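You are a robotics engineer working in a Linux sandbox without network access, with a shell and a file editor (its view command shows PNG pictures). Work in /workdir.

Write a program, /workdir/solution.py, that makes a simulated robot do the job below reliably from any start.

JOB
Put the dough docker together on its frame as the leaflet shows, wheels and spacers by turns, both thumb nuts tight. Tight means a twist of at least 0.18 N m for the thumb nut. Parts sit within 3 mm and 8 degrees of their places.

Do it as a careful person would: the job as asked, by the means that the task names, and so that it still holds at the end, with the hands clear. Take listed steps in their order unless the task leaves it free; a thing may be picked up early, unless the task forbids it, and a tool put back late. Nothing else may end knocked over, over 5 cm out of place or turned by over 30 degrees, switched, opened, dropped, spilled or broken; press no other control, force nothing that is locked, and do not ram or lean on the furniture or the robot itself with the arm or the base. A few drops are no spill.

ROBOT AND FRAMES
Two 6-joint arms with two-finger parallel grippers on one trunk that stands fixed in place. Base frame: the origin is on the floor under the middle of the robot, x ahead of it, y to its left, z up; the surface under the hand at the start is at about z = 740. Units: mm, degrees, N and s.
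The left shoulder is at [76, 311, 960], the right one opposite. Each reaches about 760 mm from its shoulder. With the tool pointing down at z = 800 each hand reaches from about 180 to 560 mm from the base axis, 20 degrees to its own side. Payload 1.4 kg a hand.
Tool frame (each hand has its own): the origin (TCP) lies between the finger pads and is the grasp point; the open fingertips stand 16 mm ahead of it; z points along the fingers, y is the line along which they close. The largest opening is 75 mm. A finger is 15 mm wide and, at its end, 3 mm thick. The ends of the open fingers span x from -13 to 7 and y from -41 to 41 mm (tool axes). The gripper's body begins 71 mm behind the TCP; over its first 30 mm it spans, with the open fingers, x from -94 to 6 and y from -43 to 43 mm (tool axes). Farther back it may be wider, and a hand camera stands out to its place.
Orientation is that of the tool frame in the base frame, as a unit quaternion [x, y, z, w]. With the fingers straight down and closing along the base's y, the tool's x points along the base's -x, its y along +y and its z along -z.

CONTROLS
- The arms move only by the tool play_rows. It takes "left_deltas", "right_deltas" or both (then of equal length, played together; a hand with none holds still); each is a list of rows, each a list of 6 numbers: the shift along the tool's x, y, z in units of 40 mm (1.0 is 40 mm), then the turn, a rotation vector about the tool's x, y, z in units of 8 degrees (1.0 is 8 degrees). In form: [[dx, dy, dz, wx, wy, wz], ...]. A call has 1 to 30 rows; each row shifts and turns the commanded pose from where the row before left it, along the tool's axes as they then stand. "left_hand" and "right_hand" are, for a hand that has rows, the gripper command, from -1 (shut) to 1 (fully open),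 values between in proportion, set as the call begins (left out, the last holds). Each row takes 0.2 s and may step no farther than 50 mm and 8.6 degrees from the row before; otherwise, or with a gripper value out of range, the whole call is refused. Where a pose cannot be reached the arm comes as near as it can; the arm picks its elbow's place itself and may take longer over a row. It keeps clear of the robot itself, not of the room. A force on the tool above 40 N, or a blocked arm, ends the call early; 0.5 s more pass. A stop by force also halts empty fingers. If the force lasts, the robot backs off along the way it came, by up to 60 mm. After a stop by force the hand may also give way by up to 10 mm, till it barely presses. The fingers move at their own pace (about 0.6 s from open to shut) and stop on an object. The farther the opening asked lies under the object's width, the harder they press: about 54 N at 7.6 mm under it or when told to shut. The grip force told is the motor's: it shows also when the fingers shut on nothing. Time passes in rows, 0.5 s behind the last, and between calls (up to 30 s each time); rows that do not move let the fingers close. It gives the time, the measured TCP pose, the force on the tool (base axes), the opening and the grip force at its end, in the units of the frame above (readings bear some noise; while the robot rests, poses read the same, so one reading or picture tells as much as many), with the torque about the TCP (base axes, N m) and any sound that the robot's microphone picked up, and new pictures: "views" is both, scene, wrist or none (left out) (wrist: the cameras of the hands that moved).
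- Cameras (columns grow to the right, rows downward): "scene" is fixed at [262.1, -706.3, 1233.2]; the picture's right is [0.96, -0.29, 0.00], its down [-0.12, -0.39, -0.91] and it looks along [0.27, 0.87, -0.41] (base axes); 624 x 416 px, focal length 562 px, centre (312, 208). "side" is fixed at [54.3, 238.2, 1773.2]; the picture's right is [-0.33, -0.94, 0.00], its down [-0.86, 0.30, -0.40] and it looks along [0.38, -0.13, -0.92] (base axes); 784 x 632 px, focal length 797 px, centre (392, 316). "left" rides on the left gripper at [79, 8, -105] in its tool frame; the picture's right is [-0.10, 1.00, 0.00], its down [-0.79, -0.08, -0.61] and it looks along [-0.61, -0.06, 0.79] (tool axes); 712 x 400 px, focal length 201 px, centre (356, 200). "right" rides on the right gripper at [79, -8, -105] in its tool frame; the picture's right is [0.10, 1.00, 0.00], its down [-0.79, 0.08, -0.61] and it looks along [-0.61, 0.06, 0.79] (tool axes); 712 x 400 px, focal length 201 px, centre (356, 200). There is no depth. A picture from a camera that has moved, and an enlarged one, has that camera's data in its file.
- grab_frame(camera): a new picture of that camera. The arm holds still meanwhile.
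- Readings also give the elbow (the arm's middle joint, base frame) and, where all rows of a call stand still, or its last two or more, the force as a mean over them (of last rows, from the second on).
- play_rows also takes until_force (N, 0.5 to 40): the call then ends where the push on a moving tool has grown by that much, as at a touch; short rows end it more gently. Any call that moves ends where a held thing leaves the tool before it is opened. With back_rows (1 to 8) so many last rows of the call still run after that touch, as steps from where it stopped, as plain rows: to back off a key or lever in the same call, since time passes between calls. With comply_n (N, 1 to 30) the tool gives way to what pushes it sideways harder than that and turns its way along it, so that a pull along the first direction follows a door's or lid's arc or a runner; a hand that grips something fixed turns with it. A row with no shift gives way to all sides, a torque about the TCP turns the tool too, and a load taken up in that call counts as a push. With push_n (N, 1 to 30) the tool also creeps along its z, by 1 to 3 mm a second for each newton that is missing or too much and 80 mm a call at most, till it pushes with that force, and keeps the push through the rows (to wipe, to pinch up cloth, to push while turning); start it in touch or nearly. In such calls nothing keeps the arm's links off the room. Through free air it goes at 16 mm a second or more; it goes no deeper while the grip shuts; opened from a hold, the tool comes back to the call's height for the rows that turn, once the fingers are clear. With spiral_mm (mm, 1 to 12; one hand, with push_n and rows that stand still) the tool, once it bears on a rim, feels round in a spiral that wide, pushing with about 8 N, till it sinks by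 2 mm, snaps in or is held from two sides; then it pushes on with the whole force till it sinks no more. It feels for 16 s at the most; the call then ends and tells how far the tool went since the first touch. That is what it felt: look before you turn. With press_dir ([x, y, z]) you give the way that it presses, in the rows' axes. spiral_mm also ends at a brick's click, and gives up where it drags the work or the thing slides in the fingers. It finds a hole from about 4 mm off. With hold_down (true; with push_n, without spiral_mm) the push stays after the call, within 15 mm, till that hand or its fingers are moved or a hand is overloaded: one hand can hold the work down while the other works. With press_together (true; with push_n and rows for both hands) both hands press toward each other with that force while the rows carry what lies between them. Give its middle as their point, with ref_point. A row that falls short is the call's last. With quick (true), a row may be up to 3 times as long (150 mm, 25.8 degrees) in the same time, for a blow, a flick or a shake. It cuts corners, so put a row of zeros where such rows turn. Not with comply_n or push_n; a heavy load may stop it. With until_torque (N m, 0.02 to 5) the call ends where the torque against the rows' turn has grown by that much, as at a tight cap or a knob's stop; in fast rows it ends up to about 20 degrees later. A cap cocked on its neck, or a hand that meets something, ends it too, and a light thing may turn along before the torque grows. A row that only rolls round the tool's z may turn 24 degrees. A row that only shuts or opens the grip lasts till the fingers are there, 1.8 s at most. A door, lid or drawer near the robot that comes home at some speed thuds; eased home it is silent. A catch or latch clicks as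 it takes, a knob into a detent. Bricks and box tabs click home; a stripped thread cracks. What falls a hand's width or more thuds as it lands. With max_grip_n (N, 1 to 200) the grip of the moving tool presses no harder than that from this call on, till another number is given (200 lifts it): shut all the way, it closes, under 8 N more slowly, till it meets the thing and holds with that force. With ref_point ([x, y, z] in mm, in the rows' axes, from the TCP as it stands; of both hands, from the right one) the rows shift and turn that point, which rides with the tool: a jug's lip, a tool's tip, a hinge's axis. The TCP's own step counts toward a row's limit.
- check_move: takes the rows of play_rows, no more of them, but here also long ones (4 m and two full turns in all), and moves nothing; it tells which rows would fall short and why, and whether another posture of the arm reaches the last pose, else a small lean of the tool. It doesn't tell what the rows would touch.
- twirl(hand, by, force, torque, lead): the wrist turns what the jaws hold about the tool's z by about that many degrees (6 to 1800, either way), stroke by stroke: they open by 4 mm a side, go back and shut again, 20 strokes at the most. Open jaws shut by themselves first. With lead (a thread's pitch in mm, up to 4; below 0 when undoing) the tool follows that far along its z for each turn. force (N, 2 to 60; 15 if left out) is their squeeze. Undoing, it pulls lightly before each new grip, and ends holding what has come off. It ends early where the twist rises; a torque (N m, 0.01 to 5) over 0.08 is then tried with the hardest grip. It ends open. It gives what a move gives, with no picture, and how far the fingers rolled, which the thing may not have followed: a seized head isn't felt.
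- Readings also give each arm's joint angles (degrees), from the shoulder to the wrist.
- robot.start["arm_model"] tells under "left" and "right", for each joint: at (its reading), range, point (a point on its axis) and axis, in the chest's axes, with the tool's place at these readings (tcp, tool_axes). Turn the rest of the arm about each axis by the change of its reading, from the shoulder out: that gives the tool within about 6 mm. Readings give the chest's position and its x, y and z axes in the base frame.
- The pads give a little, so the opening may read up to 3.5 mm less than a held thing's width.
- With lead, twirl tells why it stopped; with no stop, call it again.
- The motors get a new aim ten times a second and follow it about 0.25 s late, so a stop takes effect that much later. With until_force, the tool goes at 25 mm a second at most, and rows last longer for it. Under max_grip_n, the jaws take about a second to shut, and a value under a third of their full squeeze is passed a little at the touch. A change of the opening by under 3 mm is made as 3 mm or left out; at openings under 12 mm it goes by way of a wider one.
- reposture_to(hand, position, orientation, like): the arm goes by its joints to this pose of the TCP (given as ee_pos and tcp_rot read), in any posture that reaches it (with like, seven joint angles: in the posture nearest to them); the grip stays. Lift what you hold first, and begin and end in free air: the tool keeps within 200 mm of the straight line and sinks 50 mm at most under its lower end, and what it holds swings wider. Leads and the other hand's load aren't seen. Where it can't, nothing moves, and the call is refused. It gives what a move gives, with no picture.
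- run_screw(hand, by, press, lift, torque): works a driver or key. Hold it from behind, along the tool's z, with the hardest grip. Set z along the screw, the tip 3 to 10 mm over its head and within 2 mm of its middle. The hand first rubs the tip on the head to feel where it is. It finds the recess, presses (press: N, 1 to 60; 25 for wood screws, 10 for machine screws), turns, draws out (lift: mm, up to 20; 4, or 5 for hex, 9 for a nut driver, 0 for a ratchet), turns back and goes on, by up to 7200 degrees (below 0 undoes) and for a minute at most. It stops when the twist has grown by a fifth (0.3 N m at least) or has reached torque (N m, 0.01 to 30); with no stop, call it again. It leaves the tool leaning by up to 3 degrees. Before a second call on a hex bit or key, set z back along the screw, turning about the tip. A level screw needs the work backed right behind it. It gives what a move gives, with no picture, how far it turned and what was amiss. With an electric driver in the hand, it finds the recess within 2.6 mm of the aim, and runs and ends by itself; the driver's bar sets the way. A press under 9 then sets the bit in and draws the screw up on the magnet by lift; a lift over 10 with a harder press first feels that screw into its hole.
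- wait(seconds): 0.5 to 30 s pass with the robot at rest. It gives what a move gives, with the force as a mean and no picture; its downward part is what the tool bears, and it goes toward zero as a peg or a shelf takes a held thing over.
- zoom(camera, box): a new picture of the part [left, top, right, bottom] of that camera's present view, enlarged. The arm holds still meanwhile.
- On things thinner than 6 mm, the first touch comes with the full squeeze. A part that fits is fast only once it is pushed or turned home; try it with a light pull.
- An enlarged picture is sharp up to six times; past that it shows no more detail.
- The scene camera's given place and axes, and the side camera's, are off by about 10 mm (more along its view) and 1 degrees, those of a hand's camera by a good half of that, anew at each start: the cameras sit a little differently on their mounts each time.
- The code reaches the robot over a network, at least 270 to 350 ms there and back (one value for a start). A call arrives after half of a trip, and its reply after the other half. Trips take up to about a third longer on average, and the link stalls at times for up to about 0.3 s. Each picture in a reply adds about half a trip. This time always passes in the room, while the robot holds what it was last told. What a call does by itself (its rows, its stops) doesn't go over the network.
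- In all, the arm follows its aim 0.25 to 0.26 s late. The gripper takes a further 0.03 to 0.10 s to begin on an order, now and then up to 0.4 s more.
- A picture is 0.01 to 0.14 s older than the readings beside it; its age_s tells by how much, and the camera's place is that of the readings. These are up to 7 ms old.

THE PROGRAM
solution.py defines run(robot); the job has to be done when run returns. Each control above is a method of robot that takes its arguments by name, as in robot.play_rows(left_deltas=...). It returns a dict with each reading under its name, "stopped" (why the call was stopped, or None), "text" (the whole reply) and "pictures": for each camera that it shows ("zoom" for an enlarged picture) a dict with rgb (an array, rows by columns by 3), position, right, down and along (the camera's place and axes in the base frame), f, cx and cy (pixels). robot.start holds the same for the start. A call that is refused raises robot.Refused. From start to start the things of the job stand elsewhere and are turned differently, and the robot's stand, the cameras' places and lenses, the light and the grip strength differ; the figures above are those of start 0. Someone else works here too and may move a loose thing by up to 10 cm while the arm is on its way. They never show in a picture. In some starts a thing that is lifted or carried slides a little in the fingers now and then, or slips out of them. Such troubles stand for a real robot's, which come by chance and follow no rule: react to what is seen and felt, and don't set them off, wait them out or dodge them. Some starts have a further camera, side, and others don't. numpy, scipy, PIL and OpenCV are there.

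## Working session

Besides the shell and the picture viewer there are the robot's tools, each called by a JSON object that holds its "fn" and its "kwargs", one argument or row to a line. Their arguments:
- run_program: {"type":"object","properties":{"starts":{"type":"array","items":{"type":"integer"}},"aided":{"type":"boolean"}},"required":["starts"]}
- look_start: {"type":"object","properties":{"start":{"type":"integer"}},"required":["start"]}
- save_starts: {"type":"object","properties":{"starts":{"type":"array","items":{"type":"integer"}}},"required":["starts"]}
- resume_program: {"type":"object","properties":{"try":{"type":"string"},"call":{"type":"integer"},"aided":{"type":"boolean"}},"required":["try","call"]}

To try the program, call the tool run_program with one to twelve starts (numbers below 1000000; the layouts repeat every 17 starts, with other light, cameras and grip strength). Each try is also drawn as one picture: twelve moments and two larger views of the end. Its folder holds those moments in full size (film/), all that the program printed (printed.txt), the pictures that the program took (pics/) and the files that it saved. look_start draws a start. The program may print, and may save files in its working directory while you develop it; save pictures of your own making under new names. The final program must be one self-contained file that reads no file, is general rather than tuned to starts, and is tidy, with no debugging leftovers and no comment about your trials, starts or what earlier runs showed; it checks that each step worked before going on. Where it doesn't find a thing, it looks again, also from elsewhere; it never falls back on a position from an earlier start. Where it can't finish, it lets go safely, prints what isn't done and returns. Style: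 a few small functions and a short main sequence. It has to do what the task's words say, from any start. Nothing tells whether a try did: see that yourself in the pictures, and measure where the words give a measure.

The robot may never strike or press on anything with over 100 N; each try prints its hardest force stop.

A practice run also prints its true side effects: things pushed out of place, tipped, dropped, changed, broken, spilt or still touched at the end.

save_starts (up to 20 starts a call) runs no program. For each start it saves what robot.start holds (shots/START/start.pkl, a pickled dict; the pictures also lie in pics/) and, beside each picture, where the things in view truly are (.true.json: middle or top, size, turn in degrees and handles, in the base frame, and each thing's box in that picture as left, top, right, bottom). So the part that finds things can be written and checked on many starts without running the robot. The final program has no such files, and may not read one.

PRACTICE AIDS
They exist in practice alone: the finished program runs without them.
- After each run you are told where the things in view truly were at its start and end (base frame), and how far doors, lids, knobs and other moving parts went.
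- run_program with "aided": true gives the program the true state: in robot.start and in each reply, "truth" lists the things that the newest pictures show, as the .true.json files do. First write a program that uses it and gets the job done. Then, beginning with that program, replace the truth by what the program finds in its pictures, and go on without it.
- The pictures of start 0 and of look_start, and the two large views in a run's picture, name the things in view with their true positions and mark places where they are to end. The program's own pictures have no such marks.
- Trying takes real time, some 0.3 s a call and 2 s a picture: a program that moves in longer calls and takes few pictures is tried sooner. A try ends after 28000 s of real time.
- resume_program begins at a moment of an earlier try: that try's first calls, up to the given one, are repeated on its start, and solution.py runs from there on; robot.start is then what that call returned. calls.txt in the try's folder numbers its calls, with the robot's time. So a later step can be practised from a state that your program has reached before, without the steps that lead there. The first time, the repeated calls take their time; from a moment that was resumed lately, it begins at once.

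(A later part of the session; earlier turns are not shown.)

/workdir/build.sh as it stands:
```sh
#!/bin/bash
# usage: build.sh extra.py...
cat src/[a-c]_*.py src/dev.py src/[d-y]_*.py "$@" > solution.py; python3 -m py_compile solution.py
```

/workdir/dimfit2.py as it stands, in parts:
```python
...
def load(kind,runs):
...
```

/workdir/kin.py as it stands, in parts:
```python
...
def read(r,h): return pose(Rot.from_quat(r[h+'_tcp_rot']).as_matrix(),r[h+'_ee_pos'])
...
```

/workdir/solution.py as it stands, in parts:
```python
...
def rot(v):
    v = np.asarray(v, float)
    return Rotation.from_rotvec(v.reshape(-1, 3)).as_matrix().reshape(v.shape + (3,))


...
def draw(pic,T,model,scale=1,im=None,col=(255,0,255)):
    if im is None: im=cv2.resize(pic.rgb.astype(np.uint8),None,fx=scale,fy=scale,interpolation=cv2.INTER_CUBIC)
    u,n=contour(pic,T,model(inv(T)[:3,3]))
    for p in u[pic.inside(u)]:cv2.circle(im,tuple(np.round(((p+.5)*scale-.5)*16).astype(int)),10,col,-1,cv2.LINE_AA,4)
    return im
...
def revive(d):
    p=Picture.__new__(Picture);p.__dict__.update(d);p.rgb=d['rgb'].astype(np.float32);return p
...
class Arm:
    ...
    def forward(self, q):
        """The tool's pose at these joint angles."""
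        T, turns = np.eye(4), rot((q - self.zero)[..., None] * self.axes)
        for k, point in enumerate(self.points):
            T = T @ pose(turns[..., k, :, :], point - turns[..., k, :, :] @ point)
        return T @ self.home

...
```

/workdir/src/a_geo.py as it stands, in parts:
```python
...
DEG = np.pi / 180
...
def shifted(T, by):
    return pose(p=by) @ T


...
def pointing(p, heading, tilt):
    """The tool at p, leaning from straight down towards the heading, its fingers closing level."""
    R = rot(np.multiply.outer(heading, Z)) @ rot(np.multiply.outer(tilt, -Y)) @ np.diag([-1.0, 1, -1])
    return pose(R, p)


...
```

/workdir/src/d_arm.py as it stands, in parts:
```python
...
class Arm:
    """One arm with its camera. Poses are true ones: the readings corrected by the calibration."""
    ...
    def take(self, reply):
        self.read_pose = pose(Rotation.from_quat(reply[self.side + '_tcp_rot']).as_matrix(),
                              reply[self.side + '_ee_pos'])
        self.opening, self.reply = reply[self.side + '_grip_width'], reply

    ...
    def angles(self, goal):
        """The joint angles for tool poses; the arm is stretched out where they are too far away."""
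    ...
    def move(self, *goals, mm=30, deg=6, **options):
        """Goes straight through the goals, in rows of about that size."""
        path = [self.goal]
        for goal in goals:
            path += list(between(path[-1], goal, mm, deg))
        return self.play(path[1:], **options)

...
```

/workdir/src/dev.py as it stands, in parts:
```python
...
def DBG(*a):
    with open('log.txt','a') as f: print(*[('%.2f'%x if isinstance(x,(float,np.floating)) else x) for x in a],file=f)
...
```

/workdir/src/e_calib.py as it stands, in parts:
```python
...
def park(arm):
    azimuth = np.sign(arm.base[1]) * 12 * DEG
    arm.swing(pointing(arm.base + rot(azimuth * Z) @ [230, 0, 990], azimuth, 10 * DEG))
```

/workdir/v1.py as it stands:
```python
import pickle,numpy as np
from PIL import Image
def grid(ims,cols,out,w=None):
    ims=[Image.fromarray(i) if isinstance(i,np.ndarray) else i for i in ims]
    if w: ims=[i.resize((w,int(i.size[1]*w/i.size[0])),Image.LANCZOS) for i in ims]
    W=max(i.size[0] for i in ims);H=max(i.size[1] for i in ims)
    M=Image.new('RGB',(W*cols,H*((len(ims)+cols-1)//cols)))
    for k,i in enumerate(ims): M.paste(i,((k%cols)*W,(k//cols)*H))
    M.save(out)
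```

{"fn": "run_program", "kwargs": {
  "starts": [7,11,16],
  "aided": true
}}

```text
start 7: the program ran to its end; ended at 297 s after 245 calls; force stops 0; side effects: docker nut0 is still touched; picture: runs/010_start7/film.png
truly, at the start (base frame, mm): spiked wheel middle [367.0, -127.0, 746.0], turned -43.0 degrees; spacer ring middle [509.0, 103.0, 746.0], turned 147.0 degrees; spiked wheel middle [609.0, -175.0, 746.0], turned 36.0 degrees; spacer ring middle [406.0, 17.0, 746.0], turned 134.0 degrees; spiked wheel middle [349.0, -296.0, 746.0], turned 124.0 degrees; spacer ring middle [354.0, 138.0, 746.0], turned -153.0 degrees; spiked wheel middle [450.0, -247.0, 746.0], turned 158.0 degrees; docker handle middle [570.0, 326.0, 761.0], turned 14.0 degrees; side plate middle [430.0, 326.0, 761.0], turned -90.0 degrees; thumb nut middle [414.0, 66.0, 747.0], turned 50.0 degrees; thumb nut middle [616.0, -62.0, 747.0], turned -125.0 degrees; dough docker frame middle [507.0, -60.0, 810.0], turned -90.0 degrees; mozzarella slice middle [460.0, -398.0, 754.0], turned -30.0 degrees; parts board middle [481.0, 276.0, 762.0], turned -90.0 degrees; black olive middle [526.0, -398.0, 757.0], turned 7.0 degrees; mozzarella slice middle [457.0, -462.0, 754.0], turned 30.0 degrees
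truly, at the end (base frame, mm): spiked wheel middle [367.0, -127.0, 746.0], turned -43.0 degrees; spacer ring middle [509.0, 103.0, 746.0], turned 147.0 degrees; spiked wheel middle [609.0, -175.0, 746.0], turned 36.0 degrees; spacer ring middle [406.0, 17.0, 746.0], turned 134.0 degrees; spiked wheel middle [349.0, -296.0, 746.0], turned 124.0 degrees; spacer ring middle [354.0, 138.0, 746.0], turned -153.0 degrees; spiked wheel middle [450.0, -247.0, 746.0], turned 158.0 degrees; docker handle middle [570.0, 326.0, 761.0], turned 14.0 degrees; side plate middle [430.0, 326.0, 761.0], turned -90.0 degrees; thumb nut middle [511.0, -80.0, 956.0], turned 31.0 degrees; thumb nut middle [616.0, -62.0, 747.0], turned -125.0 degrees; dough docker frame middle [491.0, -63.0, 897.0], turned -41.0 degrees; parts board middle [481.0, 276.0, 762.0], turned -90.0 degrees; leaflet middle [816.0, 9.0, 873.0], turned -94.0 degrees; black olive middle [526.0, -398.0, 757.0], turned 7.0 degrees; mozzarella slice middle [460.0, -398.0, 754.0], turned -30.0 degrees

start 11: the program ran to its end; ended at 287 s after 230 calls; force stops 0; side effects: docker nut0 is still touched; picture: runs/010_start11/film.png
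truly, at the start (base frame, mm): spiked wheel middle [515.0, -138.0, 746.0], turned -106.0 degrees; spacer ring middle [438.0, -23.0, 746.0], turned -55.0 degrees; spiked wheel middle [629.0, -149.0, 746.0], turned -62.0 degrees; spacer ring middle [462.0, 40.0, 746.0], turned -131.0 degrees; spiked wheel middle [374.0, -254.0, 746.0], turned 86.0 degrees; spacer ring middle [704.0, 179.0, 746.0], turned 107.0 degrees; spiked wheel middle [566.0, -246.0, 746.0], turned 171.0 degrees; docker handle middle [570.0, 364.0, 760.0], turned -100.0 degrees; side plate middle [503.0, 302.0, 761.0], turned -89.0 degrees; thumb nut middle [388.0, -8.0, 747.0], turned -22.0 degrees; thumb nut middle [507.0, 177.0, 757.0], turned 61.0 degrees; mozzarella slice middle [510.0, -348.0, 754.0], turned -30.0 degrees; dough docker frame middle [557.0, -10.0, 810.0], turned -90.0 degrees; mozzarella slice middle [507.0, -412.0, 754.0], turned 30.0 degrees; black olive middle [576.0, -348.0, 757.0], turned 7.0 degrees; parts board middle [554.0, 253.0, 762.0], turned -89.0 degrees
truly, at the end (base frame, mm): spiked wheel middle [515.0, -138.0, 746.0], turned -106.0 degrees; spacer ring middle [438.0, -23.0, 746.0], turned -55.0 degrees; spiked wheel middle [629.0, -149.0, 746.0], turned -62.0 degrees; spacer ring middle [462.0, 40.0, 746.0], turned -131.0 degrees; spiked wheel middle [374.0, -254.0, 746.0], turned 86.0 degrees; spacer ring middle [704.0, 179.0, 746.0], turned 107.0 degrees; spiked wheel middle [566.0, -246.0, 746.0], turned 171.0 degrees; docker handle middle [570.0, 364.0, 760.0], turned -100.0 degrees; side plate middle [503.0, 302.0, 761.0], turned -89.0 degrees; thumb nut middle [562.0, -30.0, 955.0], turned -37.0 degrees; thumb nut middle [507.0, 177.0, 757.0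], turned 61.0 degrees; dough docker frame middle [560.0, -4.0, 896.0], turned -86.0 degrees; leaflet middle [854.0, -43.0, 873.0], turned -90.0 degrees; parts board middle [554.0, 253.0, 762.0], turned -89.0 degrees; black olive middle [576.0, -348.0, 757.0], turned 7.0 degrees; mozzarella slice middle [510.0, -348.0, 754.0], turned -30.0 degrees

start 16: the program ran to its end; ended at 286 s after 225 calls; force stops 0; side effects: docker nut0 is still touched; picture: runs/010_start16/film.png
truly, at the start (base frame, mm): spiked wheel middle [385.0, -140.0, 746.0], turned 175.0 degrees; spacer ring middle [586.0, -8.0, 746.0], turned -153.0 degrees; spiked wheel middle [624.0, -135.0, 746.0], turned -34.0 degrees; spacer ring middle [590.0, 181.0, 746.0], turned 129.0 degrees; spiked wheel middle [332.0, -243.0, 746.0], turned 19.0 degrees; spacer ring middle [608.0, 328.0, 746.0], turned -133.0 degrees; spiked wheel middle [528.0, -229.0, 746.0], turned 151.0 degrees; docker handle middle [602.0, 28.0, 751.0], turned 95.0 degrees; side plate middle [391.0, 230.0, 761.0], turned -88.0 degrees; thumb nut middle [363.0, -68.0, 747.0], turned -152.0 degrees; thumb nut middle [507.0, 40.0, 749.0], turned -176.0 degrees; dough docker frame middle [507.0, -60.0, 810.0], turned -90.0 degrees; parts board middle [443.0, 181.0, 762.0], turned -88.0 degrees; mozzarella slice middle [460.0, -398.0, 754.0], turned -30.0 degrees; black olive middle [526.0, -398.0, 757.0], turned 7.0 degrees; mozzarella slice middle [457.0, -462.0, 754.0], turned 30.0 degrees
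truly, at the end (base frame, mm): spiked wheel middle [385.0, -140.0, 746.0], turned 175.0 degrees; spacer ring middle [586.0, -8.0, 746.0], turned -153.0 degrees; spiked wheel middle [624.0, -135.0, 746.0], turned -34.0 degrees; spacer ring middle [590.0, 181.0, 746.0], turned 129.0 degrees; spiked wheel middle [332.0, -243.0, 746.0], turned 19.0 degrees; spacer ring middle [608.0, 328.0, 746.0], turned -133.0 degrees; spiked wheel middle [528.0, -229.0, 746.0], turned 151.0 degrees; docker handle middle [602.0, 28.0, 751.0], turned 95.0 degrees; side plate middle [391.0, 230.0, 761.0], turned -88.0 degrees; thumb nut middle [510.0, -81.0, 953.0], turned -161.0 degrees; thumb nut middle [507.0, 40.0, 749.0], turned -176.0 degrees; dough docker frame middle [505.0, -55.0, 894.0], turned -79.0 degrees; leaflet middle [789.0, -95.0, 873.0], turned -92.0 degrees; parts board middle [443.0, 181.0, 762.0], turned -88.0 degrees; black olive middle [526.0, -398.0, 757.0], turned 7.0 degrees; mozzarella slice middle [460.0, -398.0, 754.0], turned -30.0 degrees
```

```bash
cd /workdir; for s in 7 11 16; do sed 's/array//g' runs/010_start$s/log.txt | cut -c1-200 | head -16; echo; done
```

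```text
calib [12.24  4.21  0.01] [([-0.02,  0.14, -0.29, -2.64, -0.77,  0.41])] rms 0.12
calib [ 2.29 -0.06 -0.01] [([ 0.03,  0.18, -0.14, -3.29, -0.66,  0.83])] rms 0.58
nut [429.45  70.91 750.97] 0.84
nut [428.88  70.26 751.19] 0.80
miss [0.23 0.8  0.64]
width 26.40 20.70
in hand 0.78 [-0.97 -0.92  0.29] [0.29 0.16 0.  ] 26.40
0 sh 0.91 0.72 dtip [0.28 0.1  0.6 ] dheld [ 0.54  0.04 -0.18] est [-1.1   2.67  2.65] true [-0.95  2.66  2.2 ] -> est [ 1.6   2.35 -0.23] true [3.52 2.76 0.2 ] 0 
1 sh 0.92 0.72 dtip [ 0.08 -1.66 -0.06] dheld [-0.1  -0.02  0.03] est [1.87 3.35 5.37] true [2.61 3.19 5.2 ] -> est [ 4.74  0.96 -0.18] true [5.33 1.91 0.2 ] 1 
2 sh 0.94 0.74 dtip [-0.02  0.01  0.01] dheld [ 0.27  0.02 -0.07] est [1.15 0.07 4.32] true [1.33 0.48 4.2 ] -> est [ 3.16 -1.02 -0.33] true [ 3.14 -0.38 -0.8 ] 2 
3 sh 0.96 0.72 dtip [-0.01  0.6  -0.1 ] dheld [ 0.08 -0.   -0.03] est [0.63 0.02 4.52] true [1.33 0.48 4.2 ] -> est [-0.06 -0.52 -5.01] true [ 1.33  0.48 -4.8 ] 0 IN
4 sh 0.71 0.78 dtip [-1.85 -0.5   0.59] dheld [-0.14 -0.01  0.03] est [-1.75 -0.05  1.2 ] true [ 0.   0.  -4.8] -> est [ 0.55 -0.97 -0.28] true [-0.48  1.33 -4.8 ] 1 
5 sh 0.70 0.70 dtip [ 2.25  0.16 -0.63] dheld [-0.88 -0.05  0.29] est [-2.49 -0.12  3.66] true [ 2.24  0.05 -4.8 ] -> est [ 0.4  -0.38  1.04] true [ 2.24  0.05 -4.8 ] 1 
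6 sh 0.69 0.73 dtip [ 0.02  0.61 -0.23] dheld [ 0.35  0.02 -0.11] est [2.49 0.17 6.  ] true [ 0.9  -0.43 -4.8 ] -> est [4.43 0.55 0.54] true [ 0.9  -0.43 -4.8 ] 1 
7 sh 0.65 0.71 dtip [-4.98  0.19  2.25] dheld [ 0.34  0.02 -0.1 ] est [5.05 0.06 3.31] true [ 2.24  0.05 -5.8 ] -> est [ 7.7  -0.05 -1.55] true [ 1.81 -0.85 -4.8 ] 1 
8 sh 0.40 0.70 dtip [ 3.78 -0.51 -2.06] dheld [-0.32 -0.01  0.09] est [-2.37 -0.84  8.67] true [ 4.04 -0.81 -4.8 ] -> est [-0.48 -1.57  0.1 ] true [ 4.95 -1.23 -4.8 ] 1 

calib [-2.87 -7.47 -0.03] [([ 0.09,  0.27,  0.56,  1.22,  2.32, -1.02])] rms 0.09
calib [-2.34  0.4   0.02] [([-0.05,  0.02,  0.76,  1.36,  1.87, -2.42])] rms 0.78
nut [382.2  -13.28 750.5 ] 0.88
nut [381.07 -12.75 750.47] 0.88
miss [1.76 0.35 0.44]
width 26.50 21.70
in hand 0.76 [-0.85 -0.62  0.31] [-0.49 -0.33 -0.01] 26.50
0 sh 0.92 0.72 dtip [ 0.4  -0.14  0.17] dheld [-0.44 -0.01  0.13] est [0.23 0.64 3.55] true [1.81 1.31 3.2 ] -> est [-0.77 -0.69 -3.12] true [ 0.89 -0.46 -3.8 ] 0 IN
1 sh 0.82 0.73 dtip [ 0.46 -0.14  0.62] dheld [-0.18  0.    0.06] est [0.54 0.31 1.77] true [ 2.24 -0.04  1.2 ] -> est [1.16 0.35 0.32] true [3.59 0.38 0.2 ] 0 
2 sh 0.24 0.73 dtip [-1.27  0.27 -0.12] dheld [-0.1  -0.01  0.04] est [ 2.62 -1.43  3.47] true [2.7  0.85 3.2 ] -> est [ 5.11 -2.   -0.14] true [5.4  1.69 0.2 ] 0 
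3 sh 0.83 0.72 dtip [ 0.99 -0.24 -0.11] dheld [ 0.06  0.01 -0.02] est [-0.44 -0.1   2.29] true [1.35 0.42 2.2 ] -> est [ 2.62 -0.02  0.39] true [ 4.47 -0.08  0.2 ] 0 
4 sh 0.26 0.75 dtip [-0.48  0.5   0.03] dheld [ 0.26  0.03 -0.08] est [ 0.02 -1.43  4.53] true [0.93 1.77 4.2 ] -> est [ 2.35 -2.54 -0.22] true [ 2.24 -0.04 -0.8 ] 2 
5 sh 0.85 0.74 dtip [ 0.67 -0.22 -0.13] dheld [ 0.04 -0.03 -0.01] est [-0.35  0.94  3.54] true [0.46 0.89 3.2 ] -> est [0.19 0.95 0.3 ] true [1.35 0.42 0.2 ] 0 
6 sh 0.89 0.72 dtip [-0.16 -1.82 -0.43] dheld [-0.58 -0.02  0.19] est [-0.44  2.06  4.49] true [0.93 1.77 4.2 ] -> est [3.52 2.54 1.32] true [ 4.05  1.27 -0.8 ] 2 
7 sh 0.90 0.77 dtip [ 0.18 -0.25  0.24] dheld [ 0.4   0.03 -0.14] est [0.89 0.53 6.82] true [ 2.24 -0.04  6.2 ] -> est [ 6.34 -1.26  0.33] true [ 6.24 -1.01  0.2 ] 2 
8 sh 0.88 0.74 dtip [-0.24  2.41  0.27] dheld [ 0.06 -0.02 -0.01] est [ 0.43 -0.23  4.66] true [ 1.77 -0.93  4.2 ] -> est [ 3.31 -0.59 -0.2 ] true [ 4.47 -0.08  0.2 ] 0 

calib [ 5.76  0.37 -0.  ] [([ 0.02,  0.27,  0.03, -1.11,  0.37, -0.17])] rms 0.06
calib [-2.32  0.08  0.01] [([-0.02, -0.1 ,  0.46, -1.15,  0.13, -0.78])] rms 0.65
nut [365.53 -68.56 750.49] 0.81
nut [365.03 -68.36 750.81] 0.86
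miss [ 0.39 -0.38 -0.16]
width 26.90 21.10
in hand 0.72 [ 0.72 -1.52 -0.03] [ 1.02 -0.01 -0.  ] 26.90
0 sh 0.77 0.73 dtip [ 0.55 -1.82 -0.35] dheld [-0.48 -0.03  0.14] est [-1.83  1.21  2.84] true [-0.47  1.33  2.2 ] -> est [0.02 0.36 0.75] true [1.33 0.47 0.2 ] 1 
1 sh 0.97 0.73 dtip [-0.44 -0.11  0.74] dheld [-0.14 -0.01  0.04] est [1.59 0.32 5.07] true [2.67 0.95 4.2 ] -> est [ 6.66 -0.69  0.95] true [6.71 0.13 0.2 ] 2 
2 sh 0.96 0.74 dtip [0.14 0.02 0.06] dheld [ 0.07 -0.   -0.02] est [ 1.18 -0.26  4.34] true [2.24 0.04 4.2 ] -> est [ 5.05 -0.86  0.13] true [ 6.28 -0.78  0.2 ] 1 
3 sh 0.94 0.78 dtip [-0.09  1.39 -0.04] dheld [ 0.03  0.   -0.01] est [ 0.87 -2.15  5.47] true [ 2.28 -2.19  5.2 ] -> est [ 5.41 -2.3   0.52] true [ 5.42 -2.58  0.2 ] 2 
4 sh 0.95 0.78 dtip [ 0.31  0.39 -0.1 ] dheld [ 0.05  0.01 -0.02] est [1.8  0.47 6.  ] true [2.67 0.95 5.2 ] -> est [ 4.11 -0.87  0.25] true [ 2.71 -1.29 -0.8 ] 3 
5 sh 0.96 0.73 dtip [ 0.33 -0.55  0.1 ] dheld [-0.04 -0.    0.01] est [0.69 1.   4.63] true [1.33 0.47 4.2 ] -> est [3.88 0.8  0.3 ] true [4.9  0.99 0.2 ] 0 
6 sh 0.87 0.72 dtip [ 0.11 -1.07 -0.24] dheld [ 0.01 -0.01 -0.  ] est [0.23 0.85 3.34] true [1.33 0.47 3.2 ] -> est [ 2.31 -0.69  0.45] true [ 2.24  0.04 -0.8 ] 1 
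7 sh 0.84 0.72 dtip [-0.12  1.06  0.06] dheld [-0.05  0.    0.01] est [-1.6  -1.14  0.82] true [-1.76 -1.38  0.2 ] -> est [-0.95 -1.39 -2.18] true [ 1.81 -0.86 -2.8 ] 0 
8 sh 0.89 0.73 dtip [-0.55  0.7   0.28] dheld [-0.   -0.01  0.  ] est [ 2.03 -0.04  4.95] true [ 3.14 -0.39  5.2 ] -> est [ 5.91 -0.07  0.09] true [6.71 0.13 0.2 ] 1 
```

```bash
cd /workdir
ls runs; cat exp4.py; ls runs/006*/ | head -30; head -12 runs/010_start7/calls.txt | cut -c1-300
```

```text
002_start4
003_start0
004_start0
004_start11
004_start2
004_start7
005_start11
005_start2
006_start0
006_start5
007_start0
007_start1
007_start13
007_start9
008_start1
008_start13
009_start11
009_start7
010_start11
010_start16
010_start7
def run(robot):
    rng=np.random.default_rng(1)
    log=[]
    a=Arm(robot,'right');l=Arm(robot,'left');park(l);park(a)
    def go(q,n=1,tag=''):
        q0=a.angles(a.aim)
        a.play(a.forward(np.linspace(q0,q,n+1)[1:]))
        log.append((tag,q.copy(),a.read_joints.copy(),a.reply['right_ft_force'],a.reply['time']))
    for k,G in enumerate([pointing([507,-34,930],30*DEG,35*DEG),pointing([400,-200,830],40*DEG,30*DEG)]):
        a.swing(G);q=a.angles(G)
        for s,n in ((1,14),(-1,20),(1,20))[:3-k]:
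            for i in range(n):
                q=q+s*0.1*DEG;go(q,tag=f'ramp{k}')
        for i in range(3): go(q,tag=f'still{k}')
        q0=q.copy()
        for i in range(40):
            q=q0+rng.normal(size=6)*DEG*(0.5 if i%2 else 1.2);go(q,n=(3 if i<20 else 10),tag=f'rand{k}')
    pickle.dump(log,open('log.pkl','wb'))
runs/006_start0/:
calls.txt
film
film.png
log.pkl
pics
printed.txt
solution.py

runs/006_start5/:
calls.txt
film
film.png
log.pkl
pics
printed.txt
solution.py
1 2.3 s play_rows
2 4.3 s play_rows
3 7.0 s play_rows
4 7.3 s zoom
5 7.8 s zoom
6 10.6 s play_rows
7 10.9 s zoom
8 13.6 s play_rows
9 14.0 s zoom
10 16.2 s play_rows
11 16.5 s zoom
12 19.2 s play_rows
```

```bash
cd /workdir; cat > exp9.py <<'E'
def run(robot):
    rng=np.random.default_rng(int(robot.start['right_ee_pos'][0]*10))
    log=[]
    a=Arm(robot,'right');l=Arm(robot,'left');park(l);park(a)
    G=pointing([470,-100,960],28*DEG,38*DEG)
    def raw(tag,steps,**o):
        R=a.read_pose[:3,:3];rows=[np.r_[R.T@s[:3]/40,R.T@s[3:]/8] for s in np.array(steps,float)]
        before=a.read_pose.copy();t=a.reply['time']
        try:a.take(robot.play_rows(right_deltas=np.round(rows,7).tolist(),**o))
        except robot.Refused as e:DBG(tag,e);return
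        log.append((tag,np.sum(steps,0),before,a.read_pose.copy(),a.reply['time']-t,a.reply['stopped']))
    def reset():
        a.target=a.aim=a.angles(a.read_pose);a.sag*=0;a.move(shifted(G,25*Z));a.move(G,mm=5)
    d=[0,0,-1.5,0,0,0];z=[0]*6
    for tag,steps,o in(('tiny',[[0,0,-.01,0,0,0]],{}),('d1',[d],{}),('d1zz',[d,z,z],{}),('d5rows',[np.array(d)/5]*5,{}),('uf',[d],dict(until_force=35)),('roll',[[0,0,0,0,0,.01]],{}),('comply',[d],dict(comply_n=30)),('quick',[d],dict(quick=True)),('d5',[np.array(d)*3],{})):
        reset()
        for i in range(12):raw(tag,steps,**o)
    for i in range(4):
        reset();raw('push',[z,z],push_n=1,press_dir=(a.read_pose[:3,:3].T@-Z).tolist())
    reset();P=a.read_pose.copy()
    for i in range(12):
        P=shifted(P,-1.5*Z);before=a.read_pose.copy();t=a.reply['time']
        try:a.take(robot.reposture_to(hand='right',position=P[:3,3].tolist(),orientation=Rotation.from_matrix(P[:3,:3]).as_quat().tolist(),like=list(a.reply['right_joint angles'])))
        except robot.Refused as e:DBG('rep',e);break
        log.append(('rep',np.array(d),before,a.read_pose.copy(),a.reply['time']-t,a.reply['stopped']))
    reset();data=[]
    for i in range(30):
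        c=shifted(G,np.r_[rng.normal(0,1,2),0])
        for up,mm in((14,5),(7,5),(2.5,3),(2.5,3),(-3,1.5)):
            a.move(shifted(c,up*Z),mm=mm);data.append((up,a.target.copy(),a.aim.copy(),a.angles(a.read_pose),a.miss))
    pickle.dump((log,data,{k:v for k,v in a.__dict__.items() if k not in('robot','reply','lens')}),open('log.pkl','wb'))
E
./build.sh explib.py exp9.py
```

```text
(no output)
```

{"fn": "run_program", "kwargs": {
  "starts": [7,11],
  "aided": true
}}

```text
start 7: the program ran to its end; ended at 402 s after 306 calls; force stops 0; side effects: none; picture: runs/011_start7/film.png
truly, at the start (base frame, mm): spiked wheel middle [367.0, -127.0, 746.0], turned -43.0 degrees; spacer ring middle [509.0, 103.0, 746.0], turned 147.0 degrees; spiked wheel middle [609.0, -175.0, 746.0], turned 36.0 degrees; spacer ring middle [406.0, 17.0, 746.0], turned 134.0 degrees; spiked wheel middle [349.0, -296.0, 746.0], turned 124.0 degrees; spacer ring middle [354.0, 138.0, 746.0], turned -153.0 degrees; spiked wheel middle [450.0, -247.0, 746.0], turned 158.0 degrees; docker handle middle [570.0, 326.0, 761.0], turned 14.0 degrees; side plate middle [430.0, 326.0, 761.0], turned -90.0 degrees; thumb nut middle [414.0, 66.0, 747.0], turned 50.0 degrees; thumb nut middle [616.0, -62.0, 747.0], turned -125.0 degrees; dough docker frame middle [507.0, -60.0, 810.0], turned -90.0 degrees; mozzarella slice middle [460.0, -398.0, 754.0], turned -30.0 degrees; parts board middle [481.0, 276.0, 762.0], turned -90.0 degrees; black olive middle [526.0, -398.0, 757.0], turned 7.0 degrees; mozzarella slice middle [457.0, -462.0, 754.0], turned 30.0 degrees
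truly, at the end (base frame, mm): spiked wheel middle [367.0, -127.0, 746.0], turned -43.0 degrees; spacer ring middle [509.0, 103.0, 746.0], turned 147.0 degrees; spiked wheel middle [609.0, -175.0, 746.0], turned 36.0 degrees; spacer ring middle [406.0, 17.0, 746.0], turned 134.0 degrees; spiked wheel middle [349.0, -296.0, 746.0], turned 124.0 degrees; spacer ring middle [354.0, 138.0, 746.0], turned -153.0 degrees; spiked wheel middle [450.0, -247.0, 746.0], turned 158.0 degrees; docker handle middle [570.0, 326.0, 761.0], turned 14.0 degrees; side plate middle [430.0, 326.0, 761.0], turned -90.0 degrees; thumb nut middle [414.0, 66.0, 747.0], turned 50.0 degrees; thumb nut middle [616.0, -62.0, 747.0], turned -125.0 degrees; dough docker frame middle [507.0, -60.0, 810.0], turned -90.0 degrees; parts board middle [481.0, 276.0, 762.0], turned -90.0 degrees; mozzarella slice middle [460.0, -398.0, 754.0], turned -30.0 degrees; black olive middle [526.0, -398.0, 757.0], turned 7.0 degrees; leaflet middle [816.0, 9.0, 873.0], turned -94.0 degrees

start 11: the program ran to its end; ended at 407 s after 306 calls; force stops 0; side effects: none; picture: runs/011_start11/film.png
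truly, at the start (base frame, mm): spiked wheel middle [515.0, -138.0, 746.0], turned -106.0 degrees; spacer ring middle [438.0, -23.0, 746.0], turned -55.0 degrees; spiked wheel middle [629.0, -149.0, 746.0], turned -62.0 degrees; spacer ring middle [462.0, 40.0, 746.0], turned -131.0 degrees; spiked wheel middle [374.0, -254.0, 746.0], turned 86.0 degrees; spacer ring middle [704.0, 179.0, 746.0], turned 107.0 degrees; spiked wheel middle [566.0, -246.0, 746.0], turned 171.0 degrees; docker handle middle [570.0, 364.0, 760.0], turned -100.0 degrees; side plate middle [503.0, 302.0, 761.0], turned -89.0 degrees; thumb nut middle [388.0, -8.0, 747.0], turned -22.0 degrees; thumb nut middle [507.0, 177.0, 757.0], turned 61.0 degrees; mozzarella slice middle [510.0, -348.0, 754.0], turned -30.0 degrees; dough docker frame middle [557.0, -10.0, 810.0], turned -90.0 degrees; mozzarella slice middle [507.0, -412.0, 754.0], turned 30.0 degrees; black olive middle [576.0, -348.0, 757.0], turned 7.0 degrees; parts board middle [554.0, 253.0, 762.0], turned -89.0 degrees
truly, at the end (base frame, mm): spiked wheel middle [515.0, -138.0, 746.0], turned -106.0 degrees; spacer ring middle [438.0, -23.0, 746.0], turned -55.0 degrees; spiked wheel middle [629.0, -149.0, 746.0], turned -62.0 degrees; spacer ring middle [462.0, 40.0, 746.0], turned -131.0 degrees; spiked wheel middle [374.0, -254.0, 746.0], turned 86.0 degrees; spacer ring middle [704.0, 179.0, 746.0], turned 107.0 degrees; spiked wheel middle [566.0, -246.0, 746.0], turned 171.0 degrees; docker handle middle [570.0, 364.0, 760.0], turned -100.0 degrees; side plate middle [503.0, 302.0, 761.0], turned -89.0 degrees; thumb nut middle [388.0, -8.0, 747.0], turned -22.0 degrees; thumb nut middle [507.0, 177.0, 757.0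], turned 61.0 degrees; dough docker frame middle [557.0, -10.0, 810.0], turned -90.0 degrees; mozzarella slice middle [510.0, -348.0, 754.0], turned -30.0 degrees; black olive middle [576.0, -348.0, 757.0], turned 7.0 degrees; black olive middle [642.0, -348.0, 757.0], turned 44.0 degrees; mozzarella slice middle [507.0, -412.0, 754.0], turned 30.0 degrees
```

```bash
cd /workdir; cat > t4.py <<'E'
from solution import *
for s in (7,11):
    log,data,st=pickle.load(open(f'runs/011_start{s}/log.pkl','rb'))
    a=Arm.__new__(Arm);a.__dict__.update(st);A=rot(28*DEG*Z)
    tags=list(dict.fromkeys(e[0] for e in log))
    for t in tags:
        E=[e for e in log if e[0]==t]
        d=np.array([A.T@(e[3][:3,3]-e[2][:3,3]-e[1][:3]) for e in E])
        dq=np.array([a.angles(e[3])-a.angles(e[2]) for e in E])/DEG
        c=np.cumsum(d,0)
        print(s,t.ljust(7),'mean',d.mean(0),'sd',d.std(0),'cum sd',c.std(0),'t %.2f'%np.mean([e[4] for e in E]),E[-1][5] or '')
        if t in('tiny','push','d1'):print(d.T)
    for k in range(5):
        m=np.array([A.T@e[4] for e in data[k::5]]);print(data[k][0],'miss mean',m.mean(0),'sd',m.std(0))
E
python3 t4.py; cat runs/011_start7/log.txt
```

```text
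7 tiny    mean [-0.02  0.01 -0.02] sd [0.05 0.03 0.06] cum sd [0.06 0.06 0.12] t 1.04 
[[-0.14  0.    0.05  0.   -0.09  0.    0.    0.    0.   -0.09  0.    0.  ]
 [-0.04  0.    0.09  0.    0.05  0.    0.    0.    0.    0.05  0.    0.  ]
 [ 0.11 -0.09  0.01 -0.09  0.01 -0.09  0.01  0.01 -0.09  0.01 -0.09  0.01]]
7 d1      mean [ 0.06  0.01 -0.01] sd [0.61 0.4  0.66] cum sd [0.59 0.3  0.51] t 1.05 
[[-0.22 -0.01 -0.42 -0.04  1.12  0.28  0.17 -0.48  0.39  0.22 -1.24  0.94]
 [ 0.23 -0.22 -0.79  0.36  0.2   0.53 -0.54  0.37 -0.32 -0.23  0.43  0.07]
 [ 0.3   0.6   0.1  -0.9  -0.1  -0.2  -0.1   0.4   0.3   0.7  -1.7   0.5 ]]
7 d1zz    mean [-0.03  0.05  0.04] sd [0.42 0.4  0.57] cum sd [0.33 0.26 0.57] t 1.45 
7 d5rows  mean [-0.06  0.    0.09] sd [0.49 0.43 0.77] cum sd [0.41 0.27 0.66] t 1.84 
7 uf      mean [-0.05  0.03  0.1 ] sd [0.56 0.52 0.59] cum sd [0.41 0.38 0.45] t 1.06 
7 roll    mean [-0.   -0.06 -0.07] sd [0.03 0.2  0.11] cum sd [0.04 0.02 0.13] t 1.04 
7 comply  mean [ 0.09 -0.08  0.  ] sd [0.4  0.58 0.32] cum sd [0.24 0.4  0.29] t 1.06 
7 quick   mean [0.03 0.09 0.1 ] sd [0.51 0.47 0.76] cum sd [0.37 0.26 0.62] t 1.05 
7 d5      mean [-0.09  0.11 -0.03] sd [0.56 0.59 0.73] cum sd [0.46 0.48 0.46] t 1.03 
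7 push    mean [-0.22  0.06 -4.58] sd [0.3  0.07 0.67] cum sd [0.37 0.03 5.23] t 1.22 
[[-0.13  0.22 -0.54 -0.45]
 [ 0.18 -0.01  0.06  0.01]
 [-4.6  -4.6  -5.5  -3.6 ]]
7 rep     mean [-0.05 -0.02  0.32] sd [0.3  0.38 0.72] cum sd [0.3  0.28 0.88] t 1.03 
14 miss mean [ 0.04 -0.08 -1.51] sd [0.52 0.68 1.  ]
7 miss mean [0.11 0.04 0.27] sd [0.61 0.77 1.36]
2.5 miss mean [0.04 0.1  0.76] sd [0.49 0.71 1.16]
2.5 miss mean [-0.13  0.05 -0.05] sd [0.46 0.57 0.89]
-3 miss mean [-0.29 -0.    0.7 ] sd [0.44 0.4  0.84]
11 tiny    mean [-0.03  0.02 -0.03] sd [0.06 0.03 0.08] cum sd [0.1  0.07 0.08] t 1.06 
[[-0.09  0.05  0.    0.   -0.09  0.    0.    0.    0.   -0.18  0.    0.  ]
 [ 0.05  0.09  0.    0.    0.05  0.    0.    0.    0.    0.09  0.    0.  ]
 [-0.19  0.01 -0.09  0.01 -0.09  0.01 -0.09  0.01  0.01  0.11  0.01 -0.09]]
11 d1      mean [ 0.09 -0.04  0.14] sd [0.49 0.7  0.49] cum sd [0.55 0.52 0.53] t 1.06 
[[-0.08  0.28  0.46 -0.51 -0.78  0.73  0.15  0.22  0.65 -0.46  0.73 -0.28]
 [ 0.49 -1.39  0.44  0.95 -0.83  0.52  0.49 -0.01 -0.91 -0.44  0.52 -0.31]
 [-0.4   1.    0.1  -0.2  -0.6   1.   -0.4   0.1   0.    0.3   0.4   0.4 ]]
11 d1zz    mean [ 0.   -0.05 -0.06] sd [0.34 0.33 0.69] cum sd [0.28 0.27 0.5 ] t 1.47 
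11 d5rows  mean [-0.09 -0.08  0.28] sd [0.49 0.36 0.65] cum sd [0.68 0.19 0.77] t 1.86 
11 uf      mean [ 0.06  0.07 -0.08] sd [0.65 0.66 1.03] cum sd [0.56 0.46 0.82] t 1.04 
11 roll    mean [-0.05  0.01 -0.15] sd [0.25 0.33 0.37] cum sd [0.38 0.26 0.73] t 1.09 
11 comply  mean [0.07 0.03 0.09] sd [0.37 0.37 0.39] cum sd [0.37 0.27 0.45] t 1.06 
11 quick   mean [ 0.05 -0.1   0.09] sd [0.5  0.58 0.64] cum sd [0.49 0.34 0.56] t 1.04 
11 d5      mean [-0.02  0.03  0.07] sd [0.38 0.53 0.83] cum sd [0.36 0.4  0.56] t 1.06 
11 push    mean [-0.08 -0.1  -4.5 ] sd [0.24 0.21 0.7 ] cum sd [0.18 0.23 4.99] t 1.28 
[[ 0.18 -0.32  0.13 -0.31]
 [ 0.13 -0.39 -0.18  0.05]
 [-4.8  -5.1  -4.8  -3.3 ]]
11 rep     mean [0.03 0.1  0.32] sd [0.16 0.36 0.44] cum sd [0.15 0.29 1.04] t 1.07 
14 miss mean [ 0.14 -0.07 -1.64] sd [0.46 0.62 1.33]
7 miss mean [ 0.09 -0.1   0.62] sd [0.58 0.56 1.32]
2.5 miss mean [-0.01  0.03  0.64] sd [0.51 0.56 1.14]
2.5 miss mean [-0.11 -0.07  0.13] sd [0.46 0.46 0.98]
-3 miss mean [-0.1  -0.11  0.53] sd [0.5  0.61 1.42]cat: runs/011_start7/log.txt: No such file or directory
```

```bash
cd /workdir; cat > t4.py <<'E'
from solution import *
for s in (7,11):
    log,data,st=pickle.load(open(f'runs/011_start{s}/log.pkl','rb'))
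    a=Arm.__new__(Arm);a.__dict__.update(st);A=rot(28*DEG*Z)
    aim=np.array([e[2] for e in data]);read=np.array([e[3] for e in data]);tg=np.array([e[1] for e in data])
    lag=(aim-read)/DEG;mv=np.diff(read,axis=0,prepend=read[:1])/DEG
    for k in range(5):
        print(s,data[k][0],'lag',lag[k+5::5].mean(0),'sd',lag[k+5::5].std(0),'moved',mv[k+5::5].mean(0))
        c=np.array([A.T@(a.forward(x)-a.forward(y))[:3,3] for x,y in zip(read[k+5::5],aim[k+5::5])]);print('      cart',c.mean(0),c.std(0))
    for j in range(6):
        up=mv[:,j]>.03;dn=mv[:,j]<-.03;print(j,'b',(lag[up,j].mean()-lag[dn,j].mean())/2,'sag',(lag[up,j].mean()+lag[dn,j].mean())/2,lag[up,j].std(),lag[dn,j].std())
    print(np.array([(a.forward(read[-1]+np.eye(6)[j]*DEG)-a.forward(read[-1]))[:3,3]@A for j in range(6)]))
E
python3 t4.py
```

```text
7 14 lag [ 0.04 -0.56 -0.89  0.87  0.19  0.21] sd [0.2  0.29 0.36 0.31 0.26 0.28] moved [-0.03 -0.3  -3.01  3.37 -0.05 -0.02]
      cart [-0.23  0.13 -8.2 ] [0.58 1.17 1.37]
7 7 lag [ 0.02 -0.03 -0.62  0.72  0.17  0.19] sd [0.14 0.26 0.41 0.3  0.2  0.18] moved [ 0.03  0.03  1.22 -1.39  0.04  0.03]
      cart [ 0.06  0.21 -2.74] [0.81 1.01 1.45]
7 2.5 lag [ 0.01  0.07 -0.53  0.63  0.18  0.17] sd [0.1  0.26 0.46 0.36 0.22 0.17] moved [ 0.01  0.1   0.78 -0.89 -0.    0.02]
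      cart [ 0.06  0.27 -1.6 ] [0.78 0.55 0.87]
7 2.5 lag [ 0.02  0.08 -0.64  0.72  0.18  0.17] sd [0.1  0.27 0.47 0.4  0.23 0.21] moved [-0.01  0.02  0.15 -0.12 -0.01 -0.01]
      cart [-0.07  0.26 -2.03] [0.72 0.44 0.95]
7 -3 lag [ 0.02  0.1  -0.49  0.49  0.18  0.2 ] sd [0.09 0.23 0.45 0.38 0.21 0.17] moved [-0.    0.17  0.86 -0.96  0.   -0.03]
      cart [-0.34  0.22 -1.38] [0.73 0.49 0.85]
0 b 0.01856210855329834 sag 0.02489937025833061 0.12423484338794956 0.13979031323533847
1 b 0.1502208493460152 sag -0.10969067782626045 0.2724449102231531 0.41604179067834246
2 b 0.14410902703483408 sag -0.6935391364454792 0.463294497458401 0.39824471977033926
3 b 0.09611210626158795 sag 0.7197374949871637 0.33652660900189374 0.36432837433865983
4 b 0.01709138640754619 sag 0.18398062430135242 0.21662248511269241 0.22271150871469472
5 b 0.027869102464426587 sag 0.18963891844654138 0.19041776747175765 0.2099005990346418
[[ 0.22  7.98  0.  ]
 [-0.12  0.01 -7.63]
 [-4.51  0.2  -6.25]
 [-3.81  0.17 -1.91]
 [-0.11 -2.9  -0.03]
 [ 0.    0.77  0.01]]
11 14 lag [ 0.48 -0.68 -0.86  0.76  0.36  0.33] sd [0.21 0.26 0.27 0.25 0.21 0.26] moved [-0.   -0.43 -2.77  3.12 -0.05 -0.04]
      cart [-0.56 -3.03 -9.12] [0.47 1.26 2.11]
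11 7 lag [ 0.49 -0.19 -0.51  0.5   0.36  0.32] sd [0.2  0.2  0.21 0.17 0.21 0.21] moved [ 0.    0.04  1.07 -1.18  0.01  0.03]
      cart [-0.38 -3.05 -3.74] [0.58 1.28 1.48]
11 2.5 lag [ 0.47 -0.15 -0.41  0.37  0.35  0.32] sd [0.17 0.18 0.2  0.21 0.2  0.18] moved [ 0.02  0.15  0.77 -0.87  0.02  0.01]
      cart [-0.46 -2.98 -2.98] [0.4  1.05 1.37]
11 2.5 lag [ 0.48 -0.15 -0.43  0.38  0.34  0.31] sd [0.18 0.21 0.25 0.25 0.21 0.17] moved [-0.01  0.02  0.08 -0.07  0.01  0.  ]
      cart [-0.53 -3.04 -3.13] [0.53 1.1  1.59]
11 -3 lag [ 0.48 -0.19 -0.25  0.15  0.32  0.32] sd [0.18 0.16 0.23 0.21 0.21 0.15] moved [ 0.    0.22  0.86 -1.    0.01 -0.01]
      cart [-0.65 -3.09 -2.71] [0.53 1.08 1.13]
0 b 0.009395388931770526 sag 0.4681043031547585 0.2082432149085212 0.1887865287926542
1 b 0.1559888025783956 sag -0.34119869358442706 0.18124927704500784 0.3530486082163542
2 b 0.19720258330593088 sag -0.5864851635737515 0.2375690321259564 0.3205493134621733
3 b 0.1670062347109608 sag 0.5066031296738794 0.2937135051758398 0.2449996384907096
4 b -0.0035548782772485132 sag 0.33308766115436794 0.21809413173990946 0.1851824267361814
5 b 0.027193657606782523 sag 0.2836107331087291 0.19954798079814617 0.19273391731106884
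[[ 0.2   7.95  0.  ]
 [-0.14  0.01 -7.6 ]
 [-4.55  0.18 -6.27]
 [-3.8   0.15 -1.94]
 [-0.1  -2.9  -0.01]
 [ 0.01  0.77  0.  ]]
```

```bash
cd /workdir
cat > t5.py <<'E'
from solution import *
from v1 import grid
ims=[]
for s in (7,11,16):
    L={e['name']:e for e in pickle.load(open(f'runs/010_start{s}/log.pkl','rb'))}
    e=L['h0'];p=revive(e['pic']);ims+=[cv2.resize((255*(p.rgb/255)**.55).astype(np.uint8),None,fx=2,fy=2,interpolation=cv2.INTER_CUBIC)[::-1,::-1].copy(),draw(p,e['T'],nut_outline,2)[::-1,::-1].copy()]
grid(ims,2,'a.png',950)
E
python3 t5.py
```

```text
(no output)
```

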